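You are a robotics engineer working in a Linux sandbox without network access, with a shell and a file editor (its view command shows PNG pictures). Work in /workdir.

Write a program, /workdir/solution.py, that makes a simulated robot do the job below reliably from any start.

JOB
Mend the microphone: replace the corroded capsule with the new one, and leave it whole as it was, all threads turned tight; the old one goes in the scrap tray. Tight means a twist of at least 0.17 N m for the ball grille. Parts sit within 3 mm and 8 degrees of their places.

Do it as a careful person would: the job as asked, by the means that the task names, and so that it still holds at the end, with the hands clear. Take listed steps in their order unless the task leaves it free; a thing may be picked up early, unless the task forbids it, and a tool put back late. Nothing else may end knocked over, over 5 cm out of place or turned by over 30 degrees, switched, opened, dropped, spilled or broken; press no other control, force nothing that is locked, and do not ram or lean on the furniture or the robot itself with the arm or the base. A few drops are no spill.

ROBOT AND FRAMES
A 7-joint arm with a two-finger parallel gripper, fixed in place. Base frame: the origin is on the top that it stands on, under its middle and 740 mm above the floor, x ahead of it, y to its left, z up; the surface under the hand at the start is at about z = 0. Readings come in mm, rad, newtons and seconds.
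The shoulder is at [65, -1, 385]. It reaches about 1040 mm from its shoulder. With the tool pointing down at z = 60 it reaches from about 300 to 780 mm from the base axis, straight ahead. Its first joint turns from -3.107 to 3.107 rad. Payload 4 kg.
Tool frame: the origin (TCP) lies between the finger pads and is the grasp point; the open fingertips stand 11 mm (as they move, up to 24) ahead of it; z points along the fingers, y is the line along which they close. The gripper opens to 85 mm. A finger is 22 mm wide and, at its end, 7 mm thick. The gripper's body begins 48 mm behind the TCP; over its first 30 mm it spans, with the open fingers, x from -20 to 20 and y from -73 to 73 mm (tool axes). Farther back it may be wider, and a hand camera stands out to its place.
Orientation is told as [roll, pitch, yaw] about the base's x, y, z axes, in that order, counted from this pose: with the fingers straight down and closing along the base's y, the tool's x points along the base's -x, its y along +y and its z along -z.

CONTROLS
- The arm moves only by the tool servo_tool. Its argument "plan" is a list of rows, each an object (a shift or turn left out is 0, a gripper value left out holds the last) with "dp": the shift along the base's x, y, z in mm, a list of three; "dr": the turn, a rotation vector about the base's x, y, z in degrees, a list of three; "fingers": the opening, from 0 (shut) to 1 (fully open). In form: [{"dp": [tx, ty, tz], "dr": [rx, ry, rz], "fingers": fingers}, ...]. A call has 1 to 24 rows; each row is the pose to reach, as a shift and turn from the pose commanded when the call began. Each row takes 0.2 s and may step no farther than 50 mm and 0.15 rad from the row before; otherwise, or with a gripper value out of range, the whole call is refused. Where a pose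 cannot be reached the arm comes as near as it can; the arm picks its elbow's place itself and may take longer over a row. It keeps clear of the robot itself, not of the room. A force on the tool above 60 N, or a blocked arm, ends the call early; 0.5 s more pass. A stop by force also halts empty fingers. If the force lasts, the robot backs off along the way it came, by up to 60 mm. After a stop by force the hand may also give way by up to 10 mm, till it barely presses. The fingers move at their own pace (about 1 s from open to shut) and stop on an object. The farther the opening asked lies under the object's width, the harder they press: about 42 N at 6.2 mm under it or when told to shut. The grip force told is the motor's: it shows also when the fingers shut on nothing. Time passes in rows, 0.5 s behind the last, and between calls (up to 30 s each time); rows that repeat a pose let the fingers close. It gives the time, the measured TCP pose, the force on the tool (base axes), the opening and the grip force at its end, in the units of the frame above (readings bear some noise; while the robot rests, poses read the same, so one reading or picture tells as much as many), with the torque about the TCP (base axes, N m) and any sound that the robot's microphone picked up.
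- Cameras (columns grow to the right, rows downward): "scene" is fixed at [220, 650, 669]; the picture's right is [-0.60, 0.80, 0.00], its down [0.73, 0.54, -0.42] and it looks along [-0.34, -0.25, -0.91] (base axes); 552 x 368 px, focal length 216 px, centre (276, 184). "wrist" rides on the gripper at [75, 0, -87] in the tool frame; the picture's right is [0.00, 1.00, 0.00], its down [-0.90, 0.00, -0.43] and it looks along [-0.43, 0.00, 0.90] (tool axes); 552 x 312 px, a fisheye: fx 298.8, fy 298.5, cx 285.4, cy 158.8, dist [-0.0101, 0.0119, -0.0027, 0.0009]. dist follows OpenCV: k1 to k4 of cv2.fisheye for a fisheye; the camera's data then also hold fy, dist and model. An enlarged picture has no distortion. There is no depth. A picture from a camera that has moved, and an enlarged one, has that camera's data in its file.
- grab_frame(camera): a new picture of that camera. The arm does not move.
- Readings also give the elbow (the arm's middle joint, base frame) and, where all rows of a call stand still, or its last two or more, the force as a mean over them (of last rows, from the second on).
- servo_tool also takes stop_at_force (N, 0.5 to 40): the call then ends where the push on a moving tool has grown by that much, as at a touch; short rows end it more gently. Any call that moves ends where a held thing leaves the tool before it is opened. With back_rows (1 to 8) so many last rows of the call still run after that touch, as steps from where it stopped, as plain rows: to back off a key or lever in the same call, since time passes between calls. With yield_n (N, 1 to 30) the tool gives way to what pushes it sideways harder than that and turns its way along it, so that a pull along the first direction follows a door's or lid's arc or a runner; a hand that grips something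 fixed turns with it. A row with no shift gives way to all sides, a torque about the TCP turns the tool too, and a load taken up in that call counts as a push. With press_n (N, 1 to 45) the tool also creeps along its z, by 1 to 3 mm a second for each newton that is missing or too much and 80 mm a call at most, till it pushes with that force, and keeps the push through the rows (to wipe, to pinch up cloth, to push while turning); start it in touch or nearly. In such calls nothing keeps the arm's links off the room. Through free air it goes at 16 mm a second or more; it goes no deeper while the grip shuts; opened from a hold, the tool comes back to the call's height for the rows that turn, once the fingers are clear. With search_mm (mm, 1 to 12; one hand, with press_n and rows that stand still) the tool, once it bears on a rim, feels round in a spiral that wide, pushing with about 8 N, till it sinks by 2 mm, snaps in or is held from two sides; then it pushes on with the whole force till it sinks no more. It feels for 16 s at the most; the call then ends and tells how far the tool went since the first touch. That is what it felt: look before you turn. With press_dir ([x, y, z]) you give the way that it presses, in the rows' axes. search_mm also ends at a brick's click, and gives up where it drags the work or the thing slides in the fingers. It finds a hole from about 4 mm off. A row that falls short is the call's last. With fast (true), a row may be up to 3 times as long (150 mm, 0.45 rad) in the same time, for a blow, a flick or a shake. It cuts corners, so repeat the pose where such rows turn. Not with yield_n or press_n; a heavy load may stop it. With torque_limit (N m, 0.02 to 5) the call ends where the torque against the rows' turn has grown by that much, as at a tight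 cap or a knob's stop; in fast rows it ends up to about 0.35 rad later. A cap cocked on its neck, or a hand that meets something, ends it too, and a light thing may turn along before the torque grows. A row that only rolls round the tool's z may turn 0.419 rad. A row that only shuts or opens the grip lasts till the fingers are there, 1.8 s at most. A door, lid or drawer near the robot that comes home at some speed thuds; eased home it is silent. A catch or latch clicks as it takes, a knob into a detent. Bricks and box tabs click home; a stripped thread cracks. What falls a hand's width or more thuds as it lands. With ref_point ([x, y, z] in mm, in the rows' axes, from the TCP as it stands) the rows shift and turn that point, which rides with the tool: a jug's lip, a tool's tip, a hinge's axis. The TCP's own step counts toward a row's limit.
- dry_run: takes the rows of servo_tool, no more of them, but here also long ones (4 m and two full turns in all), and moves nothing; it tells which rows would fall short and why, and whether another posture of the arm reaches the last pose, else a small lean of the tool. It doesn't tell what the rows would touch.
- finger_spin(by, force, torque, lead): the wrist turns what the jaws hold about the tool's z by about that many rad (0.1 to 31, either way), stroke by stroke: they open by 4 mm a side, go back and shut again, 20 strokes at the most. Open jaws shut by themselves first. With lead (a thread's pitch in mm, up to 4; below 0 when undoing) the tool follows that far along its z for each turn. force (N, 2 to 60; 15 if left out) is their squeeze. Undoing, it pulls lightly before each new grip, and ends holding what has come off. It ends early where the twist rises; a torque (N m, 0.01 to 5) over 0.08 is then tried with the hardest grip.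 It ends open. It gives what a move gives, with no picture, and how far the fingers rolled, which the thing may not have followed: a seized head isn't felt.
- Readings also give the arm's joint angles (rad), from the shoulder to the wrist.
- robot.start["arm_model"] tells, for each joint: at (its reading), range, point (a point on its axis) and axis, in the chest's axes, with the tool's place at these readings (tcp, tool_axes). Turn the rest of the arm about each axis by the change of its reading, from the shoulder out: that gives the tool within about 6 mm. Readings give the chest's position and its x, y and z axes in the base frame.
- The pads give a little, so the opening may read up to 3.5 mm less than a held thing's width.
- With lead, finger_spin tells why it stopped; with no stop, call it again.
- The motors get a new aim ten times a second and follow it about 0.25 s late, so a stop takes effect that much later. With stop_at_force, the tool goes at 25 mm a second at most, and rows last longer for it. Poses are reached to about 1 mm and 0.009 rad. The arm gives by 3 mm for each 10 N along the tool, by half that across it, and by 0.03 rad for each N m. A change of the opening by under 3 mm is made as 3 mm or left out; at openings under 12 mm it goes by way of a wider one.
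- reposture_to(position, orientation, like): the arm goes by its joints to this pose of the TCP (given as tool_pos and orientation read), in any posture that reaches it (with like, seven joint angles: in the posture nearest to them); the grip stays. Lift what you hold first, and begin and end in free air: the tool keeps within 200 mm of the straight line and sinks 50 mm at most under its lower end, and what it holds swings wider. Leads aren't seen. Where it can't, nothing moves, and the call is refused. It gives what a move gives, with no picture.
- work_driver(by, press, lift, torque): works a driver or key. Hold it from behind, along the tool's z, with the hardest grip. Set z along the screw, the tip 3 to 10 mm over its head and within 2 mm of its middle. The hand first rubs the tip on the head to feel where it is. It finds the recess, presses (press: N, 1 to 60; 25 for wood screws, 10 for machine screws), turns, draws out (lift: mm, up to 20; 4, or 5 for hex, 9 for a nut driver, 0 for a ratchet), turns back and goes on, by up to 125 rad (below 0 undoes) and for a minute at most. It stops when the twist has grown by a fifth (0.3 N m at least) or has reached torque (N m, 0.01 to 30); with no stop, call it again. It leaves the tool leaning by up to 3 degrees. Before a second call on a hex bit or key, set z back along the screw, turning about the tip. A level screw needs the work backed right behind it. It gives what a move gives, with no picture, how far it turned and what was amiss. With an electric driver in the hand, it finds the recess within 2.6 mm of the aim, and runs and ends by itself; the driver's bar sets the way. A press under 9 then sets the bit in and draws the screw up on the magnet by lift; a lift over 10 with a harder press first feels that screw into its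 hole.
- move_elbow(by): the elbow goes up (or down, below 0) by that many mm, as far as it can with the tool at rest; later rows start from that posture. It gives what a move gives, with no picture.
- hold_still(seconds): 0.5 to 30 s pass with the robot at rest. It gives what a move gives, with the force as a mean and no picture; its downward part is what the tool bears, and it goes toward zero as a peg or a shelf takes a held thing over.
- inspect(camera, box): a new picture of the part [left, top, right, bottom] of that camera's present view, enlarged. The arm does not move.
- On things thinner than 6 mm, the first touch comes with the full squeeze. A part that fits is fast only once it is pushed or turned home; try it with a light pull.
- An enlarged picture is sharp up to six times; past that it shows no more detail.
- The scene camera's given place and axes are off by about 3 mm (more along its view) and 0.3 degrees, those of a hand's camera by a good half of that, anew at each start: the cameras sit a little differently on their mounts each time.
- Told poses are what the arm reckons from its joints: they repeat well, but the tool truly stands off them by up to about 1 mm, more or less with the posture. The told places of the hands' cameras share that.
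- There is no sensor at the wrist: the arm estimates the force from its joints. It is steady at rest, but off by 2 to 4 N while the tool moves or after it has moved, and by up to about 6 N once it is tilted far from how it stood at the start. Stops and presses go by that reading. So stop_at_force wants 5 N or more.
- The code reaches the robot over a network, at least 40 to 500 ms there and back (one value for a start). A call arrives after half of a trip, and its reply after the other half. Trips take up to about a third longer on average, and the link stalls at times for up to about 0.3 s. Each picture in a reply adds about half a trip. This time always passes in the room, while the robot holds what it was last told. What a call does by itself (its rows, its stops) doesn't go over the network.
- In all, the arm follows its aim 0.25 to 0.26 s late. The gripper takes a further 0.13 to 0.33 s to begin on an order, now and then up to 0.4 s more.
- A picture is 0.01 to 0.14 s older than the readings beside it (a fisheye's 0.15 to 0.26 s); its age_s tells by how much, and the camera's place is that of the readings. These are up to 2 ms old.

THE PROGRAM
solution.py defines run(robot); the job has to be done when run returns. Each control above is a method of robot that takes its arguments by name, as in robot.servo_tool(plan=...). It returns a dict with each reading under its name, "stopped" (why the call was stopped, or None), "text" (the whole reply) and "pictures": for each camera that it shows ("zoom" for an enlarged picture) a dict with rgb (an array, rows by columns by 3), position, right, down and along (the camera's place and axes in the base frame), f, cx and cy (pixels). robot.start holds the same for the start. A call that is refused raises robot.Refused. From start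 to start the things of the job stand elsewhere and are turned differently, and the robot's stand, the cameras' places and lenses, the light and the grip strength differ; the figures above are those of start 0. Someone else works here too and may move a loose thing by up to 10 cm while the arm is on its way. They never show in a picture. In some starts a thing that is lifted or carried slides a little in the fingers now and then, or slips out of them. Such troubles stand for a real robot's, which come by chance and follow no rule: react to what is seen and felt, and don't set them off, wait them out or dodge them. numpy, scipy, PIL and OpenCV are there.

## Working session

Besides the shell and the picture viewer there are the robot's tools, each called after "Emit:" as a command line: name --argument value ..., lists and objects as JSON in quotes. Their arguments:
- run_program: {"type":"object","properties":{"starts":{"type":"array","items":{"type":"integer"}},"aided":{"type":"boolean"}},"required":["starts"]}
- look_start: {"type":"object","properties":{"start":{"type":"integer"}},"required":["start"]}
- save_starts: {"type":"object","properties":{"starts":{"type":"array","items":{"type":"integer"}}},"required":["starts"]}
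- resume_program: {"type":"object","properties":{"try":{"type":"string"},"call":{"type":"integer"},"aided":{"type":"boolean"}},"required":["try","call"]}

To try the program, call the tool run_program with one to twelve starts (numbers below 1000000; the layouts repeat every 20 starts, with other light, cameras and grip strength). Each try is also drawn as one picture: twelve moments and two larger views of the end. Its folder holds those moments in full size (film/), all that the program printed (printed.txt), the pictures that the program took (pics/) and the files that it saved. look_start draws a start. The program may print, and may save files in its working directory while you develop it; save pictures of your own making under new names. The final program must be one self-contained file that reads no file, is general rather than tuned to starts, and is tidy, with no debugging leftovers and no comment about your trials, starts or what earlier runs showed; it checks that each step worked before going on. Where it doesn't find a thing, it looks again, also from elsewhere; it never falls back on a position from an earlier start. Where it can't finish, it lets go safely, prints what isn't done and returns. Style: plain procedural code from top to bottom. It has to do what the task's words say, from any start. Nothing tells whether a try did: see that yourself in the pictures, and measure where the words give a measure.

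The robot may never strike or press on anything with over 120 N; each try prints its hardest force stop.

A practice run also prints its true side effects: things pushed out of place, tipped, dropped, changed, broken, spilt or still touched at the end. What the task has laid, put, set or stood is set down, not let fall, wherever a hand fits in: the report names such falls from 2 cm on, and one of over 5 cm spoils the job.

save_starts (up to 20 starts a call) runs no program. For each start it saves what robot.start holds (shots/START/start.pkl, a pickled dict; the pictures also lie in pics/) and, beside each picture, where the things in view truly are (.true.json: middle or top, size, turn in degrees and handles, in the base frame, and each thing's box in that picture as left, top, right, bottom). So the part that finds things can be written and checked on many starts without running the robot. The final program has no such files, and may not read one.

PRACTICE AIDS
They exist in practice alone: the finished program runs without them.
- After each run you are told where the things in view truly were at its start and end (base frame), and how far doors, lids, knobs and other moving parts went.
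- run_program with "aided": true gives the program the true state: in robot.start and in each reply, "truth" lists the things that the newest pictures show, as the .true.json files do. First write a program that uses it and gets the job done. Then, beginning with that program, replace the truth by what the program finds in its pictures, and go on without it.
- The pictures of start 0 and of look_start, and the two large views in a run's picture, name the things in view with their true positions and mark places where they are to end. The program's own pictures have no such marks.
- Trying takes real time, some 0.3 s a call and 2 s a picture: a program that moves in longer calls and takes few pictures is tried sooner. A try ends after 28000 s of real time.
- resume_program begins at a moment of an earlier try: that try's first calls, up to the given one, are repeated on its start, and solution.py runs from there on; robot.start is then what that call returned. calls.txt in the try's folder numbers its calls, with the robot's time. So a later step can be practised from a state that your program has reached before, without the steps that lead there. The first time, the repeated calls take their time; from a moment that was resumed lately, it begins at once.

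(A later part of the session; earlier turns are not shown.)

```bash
        if "come off" in (act(job, "finger_spin", by=-31, force=40, lead=-THREAD_PITCH)["stopped"] or ""):
            break
    else:
        raise Unfinished("the grille does not come off its thread")
    job.held = SimpleNamespace(name="grille", middle=np.array([0, 0, 4.0]), axis=-UP, first_seen=(0, 0))
    lift_off(job, "filter")


def lift_off(job, uncovered):
    """Lifts the gripped part straight off the microphone."""
    job.on_top = uncovered
    clear = SEATS[uncovered or "socket"] + corners(uncovered or "socket")[-1, 1] + 12
    bottom = held_pose(job)[0][2] + corners(job.held.name)[0, 1]
    move(job, tcp(job) + UP * (clear - bottom), step=8.0)
    check_held(job)


def thrust(job, distance):
    """Shifts the aim up or down. Under load the arm also gives along its length, so the aim
    moves that way too, which keeps the force upright."""
    return nudge(job, (UP + 0.3 * level(bearing(job.mic))) * distance)


def pull_capsule(job):
    """Pulls the gripped capsule out of its socket."""
    start = tcp(job)[2]
    for _ in range(10):
        if thrust(job, 2.5)["stopped"] or tcp(job)[2] > start + 4:
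            break
    line_up(job, job.mic + UP * (start + 9), tool_axes(job))
    lift_off(job, None)
    if np.linalg.norm(held_pose(job)[0] - job.mic - UP * SEATS["old capsule"]) < 10:
        raise Setback("the old capsule is stuck")


def put_in_tray(job):
    """Sets the held capsule down in the scrap tray, leaning the hand where the tray is far."""
    for _ in range(5):
        if job.tray is None:
            survey(job)
            continue
        tray = job.tray
        heights, points = relief(job, without="tray"), hull(job, job.reading["gripper_width"] + 16)
        options = []
        for heading in bearing(tray.middle) + np.arange(-135, 136, 15):
            for lean in (0, -15, -30, -45, 15, 30):
                p = touchdown(job, tray.middle, attitude(heading, lean), 4.0)
                options.append((awkwardness(job, heights, points, p, heading, lean) + abs(lean) / 20, heading, lean))
        cost, heading, lean = min(options)
        if np.isinf(cost):
            raise Unfinished("the hand cannot get into the scrap tray")
        axes = attitude(heading, lean)
        travel(job, touchdown(job, tray.middle, axes, 4.0) - axes[:, 2] * 150, axes)
        job.tray = spot_tray(snapshot(job), tray.middle)
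        if job.tray is None or np.linalg.norm(job.tray.middle - tray.middle) > 12:
            job.tray = None
            continue
        move(job, touchdown(job, job.tray.middle, axes, 4.0) + UP * 30, axes, 25.0)
        check_held(job)
        if feel(job, touchdown(job, job.tray.middle, axes, 0.0), 5.0, 7.0) > 12:
            move(job, tcp(job) + UP * 40)
            job.tray = None
            continue
        let_go(job)
        move(job, tcp(job) + UP * 35, step=15.0)
        move(job, tcp(job) - axes[:, 2] * 115)
        return
    raise Unfinished("the scrap tray cannot be found")


def is_in_tray(job):
    """Whether the hand camera shows the old capsule inside the tray's walls."""
    picture = close_up(job, job.tray.middle + UP * 12, 75)
    guesses = [(grid_around(job.tray.middle + UP * (4 + rest_height("old capsule", axis)),
                            level(0), level(90), 45.0, 3.0), axis) for axis in resting_axes("old capsule", 30.0)]
    best = max((colour_match("old capsule", picture, middles, axis).max() for middles, axis in guesses))
    return best > 0.6


def bring_over(job, under, rim):
    """Brings the held part's foot onto the microphone's axis, just over the height of the rim
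    that it has to pass. The part under it is sighted first, from the same posture."""
    name = job.held.name
    foot = corners(name)[0, 1]

    def pose(height):
        axes = work_attitude(job, resting_lean(job))
        return job.mic + UP * (height - foot) - axes @ job.held.middle, axes

    travel(job, *pose(rim + (80 if name == "grille" else 55)))
    raise_elbow(job)
    seen = see_seated(job, under)
    if seen is None:
        raise Setback(f"the {under} is not to be seen on the microphone")
    job.mic = flat(seen.middle)
    check_held(job)
    move(job, *pose(rim + 12), step=20.0)
    check_held(job)
    if abs(resting_lean(job)) > 12:
        raise Setback(f"the {name} has turned in the fingers")
    line_up(job, *pose(rim + 4))


def sink(job, depth, force, tries=2):
    """Lowers the held part till a touch, at most to this depth under its seat, and returns
    how far over its seat it then is."""
    seat = SEATS[job.held.name]
    feel(job, tcp(job) + UP * (seat - depth - held_pose(job)[0][2]), force, depth + 4.5, tries)
    check_held(job)
    return held_pose(job)[0][2] - seat


def seat_held(job, under, rim):
    """Lowers the held part onto its seat, lifting it and aiming anew where it catches on the rim."""
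    name = job.held.name
    for _ in range(3):
        bring_over(job, under, rim)
        if name == "filter":
            over = sink(job, 0.5, 5.0, tries=1)
            fitted = over < 11 and tilt_of(held_pose(job)[1]) < 10
        else:
            over = sink(job, 2.0, 7.0)
            if over > 5.5:
                act(job, "servo_tool", plan=[{}] * 3, press_n=10, search_mm=3)
                over = sink(job, 2.0, 7.0)
            fitted = over < 5.5
        if fitted:
            job.on_top = name
            return
        move(job, tcp(job) + UP * 30, step=10.0)
    raise Setback(f"the {name} does not go onto its seat")


def press_capsule(job):
    """Pushes the capsule home with the shut fingertips, till it snaps in."""
    top = SEATS["new capsule"] + corners("new capsule")[-1, 1] + tip_length(0)
    move(job, job.mic + UP * (top + 12), work_attitude(job), 10.0)
    fingers(job, 0)
    for _ in range(2):
        if "snap" in job.heard:
            break
        line_up(job, job.mic + UP * (top + 8), work_attitude(job))
        feel(job, job.mic + UP * (top - 3), 6.0, 6.0)
        rest, pushed = job.reading["force"][2], 0.0
        while "snap" not in job.heard and job.reading["force"][2] - rest < 48 and pushed < 45:
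            pushed += 2.5
            if thrust(job, -2.5)["stopped"]:
                break
        thrust(job, pushed)
        move(job, job.mic + UP * (top + 12), step=10.0)
    return "snap" in job.heard


def is_seated(job, name):
    """Whether the hand camera shows the part upright and at its height on the microphone."""
    fingers(job, GRIPS[name].width + 22)
    hover(job, SEATS[name] + 62)
    seen = see_seated(job, name, slack=(0.1, 0.1, 4, 5, 5, 0.05))
    return seen is not None and abs(seen.middle[2] - SEATS[name]) < 2.2 and tilt_of(seen.axis) < 5


def twist_held(job):
    """The twist with which the gripped grille resists being turned further, and how far it gave."""
    fingers(job, 0)
    rest, start = job.reading["wrist_torque"][2], split(tool_axes(job))[0]
    twist = 0.0
    for _ in range(20):
        twist = nudge(job, (0, 0, 0), (0, 0, -0.5))["wrist_torque"][2] - rest
        if twist > TIGHTEN_TO:
            break
    gave = wrap(start - split(tool_axes(job))[0])
    fingers(job, GRIPS["grille"].width + 22)
    return twist, gave


def screw_on(job):
    """Turns the grille down its thread and tightens it; returns the twist measured at the end."""
    job.held = None
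    for _ in range(6):
        reply = act(job, "finger_spin", by=31, force=20, torque=TIGHTEN_TO, lead=THREAD_PITCH)
        if reply["stopped"]:
            twist, _ = twist_held(job)
            if twist > TIGHTEN_TO:
                return twist
    return 0.0


# ---------------------------------------------------------------- the job's steps

def remove_grille(job):
    if job.on_top == "grille":
        grip_seated(job, "grille")
        unscrew(job)
        set_down(job)


def remove_filter(job):
    if job.on_top == "filter":
        grip_seated(job, "filter")
        lift_off(job, "old capsule")
        set_down(job)


def scrap_old_capsule(job):
    if job.on_top == "old capsule":
        grip_seated(job, "old capsule")
        pull_capsule(job)
    else:
        pick_up(job, "old capsule", upright=False)
    put_in_tray(job)
    if not is_in_tray(job):
        raise Setback("the old capsule is not in the tray")


def fit_new_capsule(job):
    if job.on_top is None:
        pick_upright(job, "new capsule")
        job.heard = ""
        seat_held(job, "socket", SEATS["socket"])
        let_go(job)
    if not press_capsule(job) or not is_seated(job, "new capsule"):
        raise Setback("the new capsule has not snapped in")


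def fit_filter(job):
    if job.on_top == "new capsule":
        pick_upright(job, "filter")
        seat_held(job, "new capsule", SEATS["new capsule"] + corners("new capsule")[-1, 1])
        let_go(job)
    if not is_seated(job, "filter"):
        raise Setback("the filter does not sit right")


def fit_grille(job):
    if job.on_top == "filter":
        pick_upright(job, "grille")
        seat_held(job, "filter", SEATS["filter"] + corners("filter")[-1, 1])
    twist = screw_on(job)
    if twist < TIGHTEN_TO or not is_seated(job, "grille"):
        raise Setback("the grille is not screwed home")
    print(f"The grille holds a twist of {twist:.2f} N m.")


def regroup(job):
    """After a setback: sets down what is still held, or else opens the hand and lifts it."""
    if job.held:
        move(job, tcp(job) + UP * 30, step=10.0)
        set_down(job)
    else:
        fingers(job, job.reading["gripper_width"] + 20)
    rise(job)


def run(robot):
    job = SimpleNamespace(robot=robot, reading=robot.start, heard="", held=None, on_top="grille", places={},
                          vacated=[], false_leads=[], tray=None, camera_error=np.zeros(6))
    axes, picture = tool_axes(job), robot.start["pictures"]["wrist"]
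    job.lens = dict(picture, position=axes.T @ (picture["position"] - tcp(job)),
                    **{key: axes.T @ picture[key] for key in ("right", "down", "along")})
    steps = [("find the microphone", find_microphone), ("unscrew the grille", remove_grille),
             ("take off the pop filter", remove_filter), ("put the old capsule in the tray", scrap_old_capsule),
             ("fit the new capsule", fit_new_capsule), ("put the pop filter back", fit_filter),
             ("screw the grille tight", fit_grille)]
    try:
        while steps:
            for attempt in range(6):
                try:
                    if attempt:
                        regroup(job)
                    steps[0][1](job)
                    break
                except Setback as setback:
                    print(f"Setback: {setback}.")
            else:
                raise Unfinished("all attempts failed")
            steps.pop(0)
        print("The microphone is mended.")
    except (Unfinished, robot.Refused) as reason:
        print(f"Stopped: {reason}. Not done: {', '.join(what for what, _ in steps)}.")
    try:
        regroup(job)
    except (Setback, Unfinished, robot.Refused) as reason:
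        print(f"The hand could not withdraw: {reason}.")
EOF
cat > p9.py <<'EOF'


# ---------------------------------------------------------------- development wrapper
import pickle as _pk, time as _tm
np.set_printoptions(precision=2,suppress=True,linewidth=200)
_D=dict(truth={},log=[],job=None)
_N={'grille':'ball grille','filter':'pop filter','old capsule':'corroded capsule','new capsule':'new capsule'}
class _Rob:
    def __init__(s,r): s.r=r; s.start=r.start; s.Refused=r.Refused; s.n=0
    def __getattr__(s,k):
        def f(**kw):
            s.n+=1
            try: r=getattr(s.r,k)(**kw)
            except s.r.Refused as e: print('   REFUSED',k,e); raise
            if k in('inspect','grab_frame'): _D['truth']={t['name']:t for t in r.get('truth',[]) if 'centre' in t}
            st=r.get('stopped')
            if (st and 'as much as was asked' not in st) or r.get('heard') or k=='finger_spin' or 'search_mm' in kw:
                print('   #%d t%.0f'%(s.n,r['clock']),k,(st or '')[:90],'|',r.get('heard',''),r.get('fingers rolled',''),r['tool_pos'],r['force'],r['gripper_width'])
            return r
        return f
def _w(name,post=None,pre=False):
    f=globals()[name]
    def g(*a,**k):
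        job=_D['job']=a[0] if isinstance(a[0],SimpleNamespace) else _D['job']
        if pre: print('#%d t%.0f %s'%(job.robot.n,job.reading['clock'],name),[x for x in a[1:] if isinstance(x,str)],'q',np.array(job.reading['joint angles']))
        r=f(*a,**k)
        if post: post(r,*a,**k)
        return r
    globals()[name]=g
def _rec(r,name,picture,guesses,frame,slack,keep=6):
    t=_D['truth'].get(_N.get(name)); job=_D['job']
    _D['log'].append(dict(name=name,pic={k:v for k,v in picture.items() if k!='tint'},guesses=[(g.astype('f4'),a) for g,a in guesses],frame=frame,slack=slack,keep=keep,res=r,truth=t,n=job.robot.n,tcp=tcp(job),axes=tool_axes(job),held=bool(job.held),w=job.reading['gripper_width']))
    print('   see#%d'%job.robot.n,name,'HELD' if job.held else '',None if r is None else '%s tilt %.1f sh %.2f col %.2f'%(r.middle,tilt_of(r.axis),r.share,r.colour),'| true',t and (t['centre'],t['tilt']))
_w('recognise',_rec)
for _n in 'find_microphone remove_grille remove_filter scrap_old_capsule fit_new_capsule fit_filter fit_grille regroup survey pick_up set_down put_in_tray bring_over press_capsule screw_on'.split(): _w(_n,pre=True)
_w('calibrate',lambda r,job:print('   calib',job.mic,job.camera_error[:3],np.degrees(job.camera_error[3:])))
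_w('candidates',lambda r,job,n:print('   cand',n,[(c.middle.round().tolist(),round(heading_of(c.axis)),round(tilt_of(c.axis)),round(float(c.score),2)) for c in r[:3]]))
_w('choose_grip',lambda r,job,n,p,aim:print('   grip',n,aim,r and (round(r[0]),round(r[1])),'bearing',round(bearing(p.middle))))
_w('choose_spot',lambda r,job,l:print('   spot',r[0].round(),round(r[1]),round(l)))
_w('sink',lambda r,job,*a,**k:print('   sink over %.1f'%r,tcp(job),job.reading['force']))
_w('twist_held',lambda r,job:print('   twist',np.array(r)))
_w('is_in_tray',lambda r,job:print('   in tray',r,job.tray.middle))
_w('is_bare',lambda r,job,s:r or print('   not bare',s))
def _mp(r,job,pics):
    _D['log'].append(dict(name='map',pics=[{k:v for k,v in p.items() if k!='tint'} for p in pics],mic=job.mic,truth=_D['truth'],n=job.robot.n)); print('   tray',job.tray and job.tray.middle)
_w('map_table',_mp)
_run=run
def run(robot):
    try: _run(_Rob(robot))
    finally: _pk.dump(_D['log'],open('log.pkl','wb')); print('cpu',round(_tm.process_time()))
EOF
cat > mk.sh <<'EOF'
cd /workdir
cat p1.py p2.py p3.py p4.py > core.py
if [ "$1" = final ]; then cp core.py solution.py; else cat core.py p9.py $1 > solution.py; fi
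python3 -c "import ast;ast.parse(open('/workdir/solution.py').read())"
EOF
sh mk.sh; cat > /tmp/h.py <<'EOF'
import sys,time; sys.path.insert(0,'/workdir')
from dev import *; import core as m
np.set_printoptions(precision=2,suppress=True,linewidth=200)
for i in range(10):
    s=pickle.load(open(f'shots/{i}/start.pkl','rb'))
    th={t['name']:t for t in json.load(open(f'shots/{i}/pics/000_scene.true.json'))['things'] if t['name']!='scrap tray' or 'top' in t}
    M=m.flat(th['ball grille']['centre']); t=time.time()
    print(i,[(cam,[(round(float(sc),2),(p-M)[:2].round().tolist()) for sc,p in m.spot_holders(m.prepare(dict(s['pictures'][cam])))]) for cam in('scene','wrist')],[ (lambda r:r and (r.middle-th['scrap tray']['top'])[:2].round().tolist())(m.spot_tray(m.prepare(dict(s['pictures'][cam])),M)) for cam in ('scene','wrist')],round(time.time()-t,1))
EOF
python3 /tmp/h.py
```

```text
0 [('scene', [(0.7, [2.0, -1.0])]), ('wrist', [(0.73, [-4.0, -5.0])])] [[1.0, -5.0], [-4.0, -6.0]] 0.7
1 [('scene', [(0.74, [4.0, -6.0])]), ('wrist', [(0.75, [-3.0, -3.0])])] [None, [-1.0, -0.0]] 0.7
2 [('scene', [(0.73, [5.0, 1.0])]), ('wrist', [(0.79, [-9.0, -10.0])])] [None, [-2.0, -2.0]] 0.7
3 [('scene', [(0.58, [0.0, -35.0])]), ('wrist', [])] [[0.0, 1.0], [3.0, -2.0]] 0.6
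4 [('scene', [(0.71, [1.0, 1.0])]), ('wrist', [(0.73, [6.0, -2.0])])] [[2.0, -0.0], None] 0.6
5 [('scene', [(0.69, [-1.0, 0.0])]), ('wrist', [(0.71, [6.0, -1.0])])] [[0.0, 3.0], [-2.0, -2.0]] 0.5
6 [('scene', [(0.73, [-1.0, 6.0])]), ('wrist', [])] [[-1.0, -5.0], None] 0.6
7 [('scene', [(0.68, [0.0, 0.0])]), ('wrist', [(0.69, [4.0, -8.0])])] [[0.0, 1.0], [-3.0, -4.0]] 0.5
8 [('scene', [(0.54, [12.0, 3.0])]), ('wrist', [])] [[-0.0, -2.0], [12.0, 1.0]] 0.5
9 [('scene', [(0.49, [5.0, -32.0])]), ('wrist', [(0.55, [8.0, -20.0])])] [[5.0, 4.0], None] 0.5
```

```bash
cd /workdir; cat mk.sh; cat p1.py p2.py
```

```text
cd /workdir
cat p1.py p2.py p3.py p4.py > core.py
if [ "$1" = final ]; then cp core.py solution.py; else cat core.py p9.py $1 > solution.py; fi
python3 -c "import ast;ast.parse(open('/workdir/solution.py').read())"
"""Replace a vocal microphone's capsule and close the microphone again.

Lengths are in mm and angles in degrees, in the base frame unless said otherwise.
A part's pose is its middle and its axis, the unit vector toward its top end.
The hand's attitude is a heading (where its camera side points) and a lean
(about the closing line; above 0 the hand's body leans to the camera side).
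"""
from types import SimpleNamespace

import cv2
import numpy as np
from scipy import ndimage
from scipy.optimize import least_squares
from scipy.spatial.transform import Rotation

UP = np.array([0.0, 0.0, 1.0])
TOOL_DOWN = np.diag([-1.0, 1.0, -1.0])
SHOULDER = np.array([60.0, 0.0, 385.0])
WRIST_BACK = 310.0      # from the TCP to the wrist
WRIST_REACH = 712.0     # from the shoulder to the wrist, short of a straight elbow

# Colours as log(red/green), log(blue/green) and log brightness less the mat's: mean, spread.
COLOURS = {
    "mat": ((0.0, 0.0, -0.2), (0.06, 0.06, 0.7)),
    "foam": ((0.2, 0.17, -0.5), (0.08, 0.08, 0.5)),
    "black": ((0.18, 0.15, -1.1), (0.11, 0.11, 0.45)),
    "steel": ((0.2, 0.15, 0.2), (0.1, 0.1, 0.6)),
    "mesh": ((0.2, 0.15, -0.1), (0.1, 0.1, 0.8)),
    "blue": ((-0.25, 0.7, -0.35), (0.3, 0.25, 0.6)),
    "rust": ((0.55, -0.25, -0.4), (0.2, 0.25, 0.7)),
    "olive": ((0.25, -0.3, -0.6), (0.17, 0.25, 0.7)),
    "brass": ((0.5, -0.9, 0.0), (0.2, 0.5, 0.8)),
    "maroon": ((0.85, 0.15, -0.6), (0.35, 0.15, 0.7)),
}


def capsule_profile(shell, band, face):
    return [(0, -18.5, "black", 0), (8, -18.5, "black", 0), (9, -17.5, "black", 0),
            (9, -7.5, shell, 0), (12, -7.5, shell, 1), (12, -3.5, band, 1), (12, 7.3, shell, 1),
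            (12, 17.5, face, 1), (11, 18.5, face, 1), (0, 18.5, None, 0)]


# The parts are turned bodies. A profile lists (radius, height over the middle, colour of the
# surface from there on, whether a line shows there) from the bottom up.
PROFILES = {
    "new capsule": capsule_profile("steel", "blue", "steel"),
    "old capsule": capsule_profile("olive", "rust", "rust"),
    "filter": [(0, -12, "black", 0), (12.5, -12, "foam", 1), (16.25, -12, "foam", 0),
               (16.25, 9.5, "foam", 0), (14.6, 12, "foam", 0), (0, 12, None, 0)],
    "grille": [(0, -27, "black", 0), (17.5, -27, "steel", 1), (20.5, -27, "steel", 0),
               (20.5, -18, "mesh", 1), (23.5, -11, "mesh", 0), (25.3, -3.5, "black", 0),
               (26, -3.5, "black", 1), (26, 4.2, "black", 1), (25.3, 4.2, "mesh", 0),
               (23.5, 11, "mesh", 0), (18.5, 20, "mesh", 0), (10, 25, "mesh", 0), (0, 27, None, 0)],
    "socket": [(0, -10, "maroon", 0), (20.5, -10, "maroon", 0), (20.5, -5.7, "maroon", 0),
               (19.8, -5, "maroon", 0), (16.5, -5, "brass", 0), (16.5, -0.5, "brass", 1),
               (16, 0, "brass", 0), (9.7, 0, "black", 1), (0, 0, None, 0)],
}

# How each part is gripped: its width, the opening that holds it, the point of its axis that is
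# taken, how far that lies ahead of the TCP, and its tilt when it lies on its side.
CAPSULE_GRIP = SimpleNamespace(width=24.0, hold=0.0, point=4.5, ahead=15.0, lying=90.0)
GRIPS = {
    "new capsule": CAPSULE_GRIP,
    "old capsule": CAPSULE_GRIP,
    "filter": SimpleNamespace(width=32.5, hold=30.5, point=2.0, ahead=12.0, lying=90.0),
    "grille": SimpleNamespace(width=52.0, hold=0.0, point=0.0, ahead=2.0, lying=77.0),
}

# The height of each part's middle in the microphone as it stands in its holder.
SEATS = {"socket": 123.0, "old capsule": 130.5, "new capsule": 130.5, "filter": 143.0, "grille": 145.0}

THREAD_PITCH = 1.0
TIGHTEN_TO = 0.45       # N m, well over the 0.17 asked for
SURVEY_HEIGHT = 330.0
CELL = 2.5              # of the maps of the table
MAP_REACH = 500.0       # from the microphone to the maps' edges


class Unfinished(Exception):
    """The job cannot go on."""


class Setback(Exception):
    """A step went wrong in a way that a new attempt may mend."""


# ---------------------------------------------------------------- geometry

def unit(v):
    return v / np.linalg.norm(v, axis=-1, keepdims=True)


def level(heading):
    return np.array([np.cos(np.radians(heading)), np.sin(np.radians(heading)), 0.0])


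def heading_of(v):
    return float(np.degrees(np.arctan2(v[1], v[0])))


def tilt_of(axis):
    return float(np.degrees(np.arccos(np.clip(axis[2], -1, 1))))


def axis_at(heading, tilt):
    return level(heading) * np.sin(np.radians(tilt)) + UP * np.cos(np.radians(tilt))


def wrap(angle):
    return (angle + 180.0) % 360.0 - 180.0


def flat(p):
    return np.array([p[0], p[1], 0.0])


def axes_around(axis):
    """Rows: two directions across the axis, and the axis."""
    across = unit(np.cross(axis, UP if abs(axis[2]) < 0.7 else [1.0, 0.0, 0.0]))
    return np.array([across, np.cross(axis, across), axis])


def project(picture, points):
    d = np.asarray(points) - picture["position"]
    x, y, z = d @ picture["right"], d @ picture["down"], d @ picture["along"]
    if picture.get("model") == "fisheye":
        off = np.hypot(x, y) + 1e-9
        angle = np.arctan2(off, z)
        scale = angle * np.polyval([*picture["dist"][::-1], 1.0], angle ** 2) / off
    else:
        scale = 1.0 / np.maximum(z, 1e-3)
    return np.stack([picture["cx"] + picture["f"] * x * scale,
                     picture["cy"] + picture.get("fy", picture["f"]) * y * scale], -1)


def sample(image, pixels):
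    """The image's values at these pixels, and which of them lie inside it."""
    height, width = image.shape[:2]
    u, v = pixels[..., 0], pixels[..., 1]
    inside = (u >= 0) & (u <= width - 1) & (v >= 0) & (v <= height - 1)
    count = u.size
    grid = np.zeros((-(-count // 1024) * 1024, 2), np.float32)
    grid[:count] = np.clip(pixels.reshape(-1, 2), -1, 2000)
    values = cv2.remap(image, grid.reshape(-1, 1024, 2), None, cv2.INTER_LINEAR,
                       borderMode=cv2.BORDER_REPLICATE)
    return values.reshape(len(grid), -1)[:count].reshape(u.shape + image.shape[2:]), inside


# ---------------------------------------------------------------- the parts' shapes

def corners(name):
    return np.array([row[:2] for row in PROFILES[name]], float)


def rest_height(name, axis):
    """How high the middle lies when the part touches the table with its axis so."""
    r, h = corners(name).T
    return float(np.max(r * np.hypot(axis[0], axis[1]) - h * axis[2]))


def in_sight(name, points, eye):
    """Which points of the part its own body does not hide (all in the part's axes)."""
    r, h = corners(name).T
    steps = np.array([0.7, 1.5, 2.5, 4, 6, 9, 13, 18, 24, 32])
    ray = points[:, None] + unit(eye - points)[:, None] * steps[:, None]
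    radius = np.interp(ray[..., 2], h + 1e-6 * np.arange(len(h)), r, left=0, right=0)
    return ~np.any(np.hypot(ray[..., 0], ray[..., 1]) < radius - 0.1, axis=1)


def ring(radius, height, angles):
    return np.stack(np.broadcast_arrays(radius * np.cos(angles), radius * np.sin(angles), height), -1)


def facing(start, end, points, eye):
    """Whether the surface between two profile corners faces the eye at these points."""
    normal = (unit(points * [1, 1, 0]) * (end[1] - start[1]) + UP * (start[0] - end[0]))
    return np.sum(normal * (eye - points), axis=1) > 0


def outline(name, eye):
    """Points and tangents of the lines that the part shows to the eye, in its own axes."""
    profile, shape = PROFILES[name], corners(name)
    points, tangents = [], []
    for i in range(1, len(shape) - 1):
        angles = np.linspace(0, 2 * np.pi, int(shape[i, 0] * 4), endpoint=False)
        circle = ring(*shape[i], angles)
        below, above = facing(shape[i - 1], shape[i], circle, eye), facing(shape[i], shape[i + 1], circle, eye)
        shows = (below | above) if profile[i][3] else (below != above)
        points.append(circle[shows])
        tangents.append(ring(1.0, 0.0, angles[shows] + np.pi / 2))
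        (r0, h0), (r1, h1) = shape[i], shape[i + 1]
        if h1 - h0 > 2:
            t = np.linspace(0.1, 0.9, int((h1 - h0) / 1.5))
            cosine = (r0 + (r1 - r0) / (h1 - h0) * (eye[2] - h0)) / (np.hypot(eye[0], eye[1]) + 1e-9)
            for side in (-1, 1) if abs(cosine) < 1 else ():
                angle = np.arctan2(eye[1], eye[0]) + side * np.arccos(cosine)
                points.append(ring(r0 + (r1 - r0) * t, h0 + (h1 - h0) * t, angle))
                tangents.append(np.tile(unit(ring(r1 - r0, h1 - h0, angle)), (len(t), 1)))
    points, tangents = np.concatenate(points), np.concatenate(tangents)
    seen = in_sight(name, points, eye)
    return points[seen], tangents[seen]


def skin(name, eye):
    """Points of each colour that the part shows to the eye, and points just outside its outline."""
    profile, shape = PROFILES[name], corners(name)
    patches, rim = {}, []
    for start, end, row in zip(shape[:-1], shape[1:], profile):
        length = np.linalg.norm(end - start)
        count = int(length / 2.5)
        for t in (np.arange(count) + 0.5) / max(count, 1):
            radius, height = start + t * (end - start)
            circle = ring(radius, height, np.linspace(0, 2 * np.pi, int(radius * 1.3) + 2, endpoint=False) + t)
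            outward = (unit(circle * [1, 1, 0]) * (end[1] - start[1]) + UP * (start[0] - end[0])) / length
            circle = circle[np.sum(outward * unit(eye - circle), axis=1) > 0.3]
            patches.setdefault(row[2], []).append(circle[in_sight(name, circle, eye)])
        rim.append(ring(*end, np.linspace(0, 2 * np.pi, 32, endpoint=False)))
    patches = {colour: np.concatenate(points) for colour, points in patches.items()}
    view = axes_around(unit(eye))
    rim = np.concatenate(rim) - eye
    rim = eye - rim * (np.linalg.norm(eye) / (rim @ view[2]))[:, None]
    around = ring(1.0, 0.0, np.linspace(0, 2 * np.pi, 36, endpoint=False)) @ view
    edge = np.max(rim @ around.T, axis=0)
    cosines = np.maximum(around @ around.T, 1e-3)
    outside = around * (np.min(edge / cosines, axis=1) + 2.5)[:, None]
    return {colour: points for colour, points in patches.items() if len(points) >= 5}, outside


# ---------------------------------------------------------------- reading pictures

def prepare(picture):
    """Adds 'tint': each pixel's colour in the terms of COLOURS, so whatever the light."""
    blur = max(0.6, picture["f"] / 1100.0)
    log = np.log(cv2.GaussianBlur(picture["rgb"].astype(np.float32), (0, 0), blur) + 6.0)
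    tint = np.dstack([log[..., 0] - log[..., 1], log[..., 2] - log[..., 1], log.mean(axis=2)])
    pixels = tint[::3, ::3].reshape(-1, 3)
    mat = np.array([-0.19, -0.18, np.median(pixels[:, 2])])
    for radius in (0.14, 0.08, 0.05):
        green = pixels[np.linalg.norm(pixels[:, :2] - mat[:2], axis=1) < radius]
        if len(green) > 200:
            mat = np.median(green, axis=0)
    picture["tint"] = (tint - mat).astype(np.float32)
    return picture


def likeness(tint, colour):
    """From 0 to 1, how well the tints go with a colour, or with what the parts stand before."""
    if colour == "ground":
        return np.maximum(likeness(tint, "mat"), np.clip((tint[..., 0] - 0.33) / 0.12, 0, 1))
    mean, spread = np.array(COLOURS[colour], np.float32)
    return 1.0 / (1.0 + (np.sum(((tint - mean) / spread) ** 2, axis=-1) / 4.0) ** 2)


def colour_match(name, picture, middles, axis):
    """From 0 to 1 for each of these nearby places, how like the part the picture looks there."""
    axes = axes_around(axis)
    patches, outside = skin(name, axes @ (picture["position"] - middles.mean(axis=0)))
    total, weights = 0.0, 0.0
    for colour, points in [*patches.items(), ("ground", outside)]:
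        tint, inside = sample(picture["tint"], project(picture, middles[:, None] + points @ axes))
        weight = weights if colour == "ground" else np.sqrt(len(points))
        total = total + weight * np.mean(likeness(tint, colour) * inside, axis=1)
        weights += weight
    return total / weights


def edge_strength(picture, pixels, normals, half):
    """From 0 to 1, how strongly the picture changes across these pixels."""
    a, inside = sample(picture["tint"], pixels + normals * half)
    b, _ = sample(picture["tint"], pixels - normals * half)
    contrast = np.linalg.norm((a - b) * [2.5, 2.5, 1.0], axis=-1)
    return inside * contrast / (contrast + 0.15)


def drawn(name, picture, middle, axis):
    """The part's lines at a pose: points from its middle, their pixels and normals, pixels per mm."""
    axes = axes_around(axis)
    points, tangents = outline(name, axes @ (picture["position"] - middle))
    points, tangents = points @ axes, tangents @ axes
    pixels = project(picture, middle + points)
    along = unit(project(picture, middle + points + 0.1 * tangents) - pixels)
    scale = np.linalg.norm(project(picture, middle + picture["right"]) - project(picture, middle))
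    return points, pixels, along[:, ::-1] * [1, -1], scale


def edge_match(name, picture, middles, axis):
    """From 0 to 1 for each of these nearby places, how well the part's lines meet edges."""
    points, _, normals, scale = drawn(name, picture, middles.mean(axis=0), axis)
    pixels = project(picture, middles[:, None] + points)
    return edge_strength(picture, pixels, normals, max(1.0, 0.35 * scale)).mean(axis=1)


def fit_edges(name, picture, middle, axis, frame, slack):
    """Draws the part's lines onto the picture's edges and returns its middle, axis and the
    share of the lines that lie on edges. slack tells how far it may shift along (mm) and turn
    about (degrees) each of the frame's columns."""
    slack = np.concatenate([slack[:3], np.radians(slack[3:])])
    moved, share = np.zeros(6), 0.0
    for reach in (1.6, 1.6, 1.0, 1.0, 0.6, 0.6, 0.45):
        points, pixels, normals, scale = drawn(name, picture, middle, axis)
        offsets = np.linspace(-1, 1, 25) * max(reach, 1.5 / scale)
        strength = edge_strength(picture, pixels[:, None] + normals[:, None] * offsets[:, None] * scale,
                                 normals[:, None], max(0.8, 0.15 * scale))
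        votes = strength * np.exp(-0.5 * (offsets / offsets[-1]) ** 2)
        votes = np.maximum(votes - 0.85 * votes.max(axis=1, keepdims=True), 0) * (
            np.abs(offsets - offsets[votes.argmax(axis=1)][:, None]) < 0.4) + 1e-12
        miss = votes @ offsets / votes.sum(axis=1)
        trust = np.clip((strength.max(axis=1) - 0.2) / 0.3, 0, 1)
        motions = [np.tile(d, (len(points), 1)) for d in frame.T] + [np.cross(d, points) for d in frame.T]
        slopes = np.stack([np.sum((project(picture, middle + points + 0.01 * m) - pixels) * normals, axis=1)
                           for m in motions], 1) / (0.01 * scale)
        step = np.zeros(6)
        for _ in range(4):
            weight = trust / (1 + ((miss - slopes @ step) / (0.35 * reach)) ** 2) ** 2 / 0.6 ** 2
            step = np.linalg.solve(slopes.T @ (slopes * weight[:, None]) + np.diag(slack ** -2.0),
                                   slopes.T @ (weight * miss) - moved / slack ** 2)
        share = float(np.mean((trust > 0.5) & (np.abs(miss - slopes @ step) < 0.22)))
        moved += step
        middle = middle + frame @ step[:3]
        axis = Rotation.from_rotvec(frame @ step[3:]).apply(axis)
    return middle, axis, share


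def grid_around(middle, first, second, reach, step):
    ticks = np.arange(-reach, reach + 1e-6, step)
    return middle + (ticks[:, None, None] * first + ticks[None, :, None] * second).reshape(-1, 3)


def resting_axes(name, step):
    """The ways in which the part can rest on the table."""
    tilts = (GRIPS[name].lying, 110.0, 145.0) if name == "grille" else (GRIPS[name].lying,)
    return [UP, -UP] + [axis_at(h, tilt) for tilt in tilts for h in np.arange(0.0, 360.0, step)]


def recognise(name, picture, guesses, frame, slack, keep=6):
    """The best fit among the guesses, each a grid of middles with an axis; None if all are poor."""
    rough = []
    for middles, axis in guesses:
        score = colour_match(name, picture, middles, axis) + 0.5 * edge_match(name, picture, middles, axis)
        rough.append((score.max(), middles[score.argmax()], axis))
    rough.sort(key=lambda entry: -entry[0])
    free = [frame[:, i] for i in sorted(range(3), key=lambda i: -slack[i])[:2]]
    best = None
    for _, middle, axis in rough[:keep]:
        middles = grid_around(middle, *free, 3.0, 0.5)
        middle = middles[edge_match(name, picture, middles, axis).argmax()]
        middle, axis, share = fit_edges(name, picture, middle, axis, frame, slack)
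        colour = colour_match(name, picture, middle[None], axis)[0]
        length = len(drawn(name, picture, middle, axis)[0]) / (8.0 * corners(name)[:, 0].max())
        score = colour + share + 0.25 * length * (2 * share - 1)
        if best is None or score > best.score:
            best = SimpleNamespace(middle=middle, axis=axis, share=share, colour=colour, score=score)
    return best if best.share > 0.5 and best.colour > 0.5 else None


def top_view(picture, around, reach, height):
    """The picture's tints on a level square of cells, which cells it shows, and their places."""
    places = grid_around(flat(around) + UP * height, level(0), level(90), reach, CELL)
    places = places.reshape(int(np.sqrt(len(places))), -1, 3)
    tint, inside = sample(picture["tint"], project(picture, places))
    return tint, inside & ((places - picture["position"]) @ picture["along"] > 0), places


def blobs(mask, places):
    """Each patch of the mask as its cells, its rectangle's middle, long side and short side."""
    labels, count = ndimage.label(ndimage.binary_closing(mask, iterations=2))
    for label in np.flatnonzero(np.bincount(labels.ravel(), minlength=count + 1)[1:] > 150) + 1:
        cells = labels == label
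        middle, sides, _ = cv2.minAreaRect(places[cells][:, :2].astype(np.float32))
        yield cells, flat(middle), max(sides), min(sides)


def spot_holders(picture):
    """Places of orange plates that lie on the mat; those drawn on the leaflet lie on paper."""
    tint, inside, places = top_view(picture, SHOULDER, 950.0, 10.0)
    orange = inside & (tint[..., 0] > 0.38) & (tint[..., 0] < 0.95) & (tint[..., 1] < -0.13)
    mat = likeness(tint, "mat") > 0.5
    found = []
    for cells, middle, long, short in blobs(orange, places):
        away = ndimage.distance_transform_edt(~cells) * CELL
        on_mat = np.mean(mat[(away > 8) & (away < 25) & inside])
        if 50 < long < 190 and 30 < short < 130 and on_mat > 0.4 and reach_of(middle) > 250:
            found.append((on_mat - abs(long - 115) / 300 - abs(short - 65) / 300, middle))
    return found


def spot_tray(picture, around):
    """The scrap tray's middle and outline, if the picture shows it whole."""
    tint, inside, places = top_view(picture, around, MAP_REACH, 16.0)
    red = inside & (tint[..., 0] > 0.5) & (tint[..., 1] > -0.1)
    for cells, middle, long, short in blobs(red, places):
        if abs(long - 110) < 16 and abs(short - 85) < 16 and cells.sum() * CELL ** 2 > 0.6 * long * short:
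            box = cv2.boxPoints(cv2.minAreaRect(places[cells][:, :2].astype(np.float32)))
            return SimpleNamespace(middle=middle, box=box)
    return None
```

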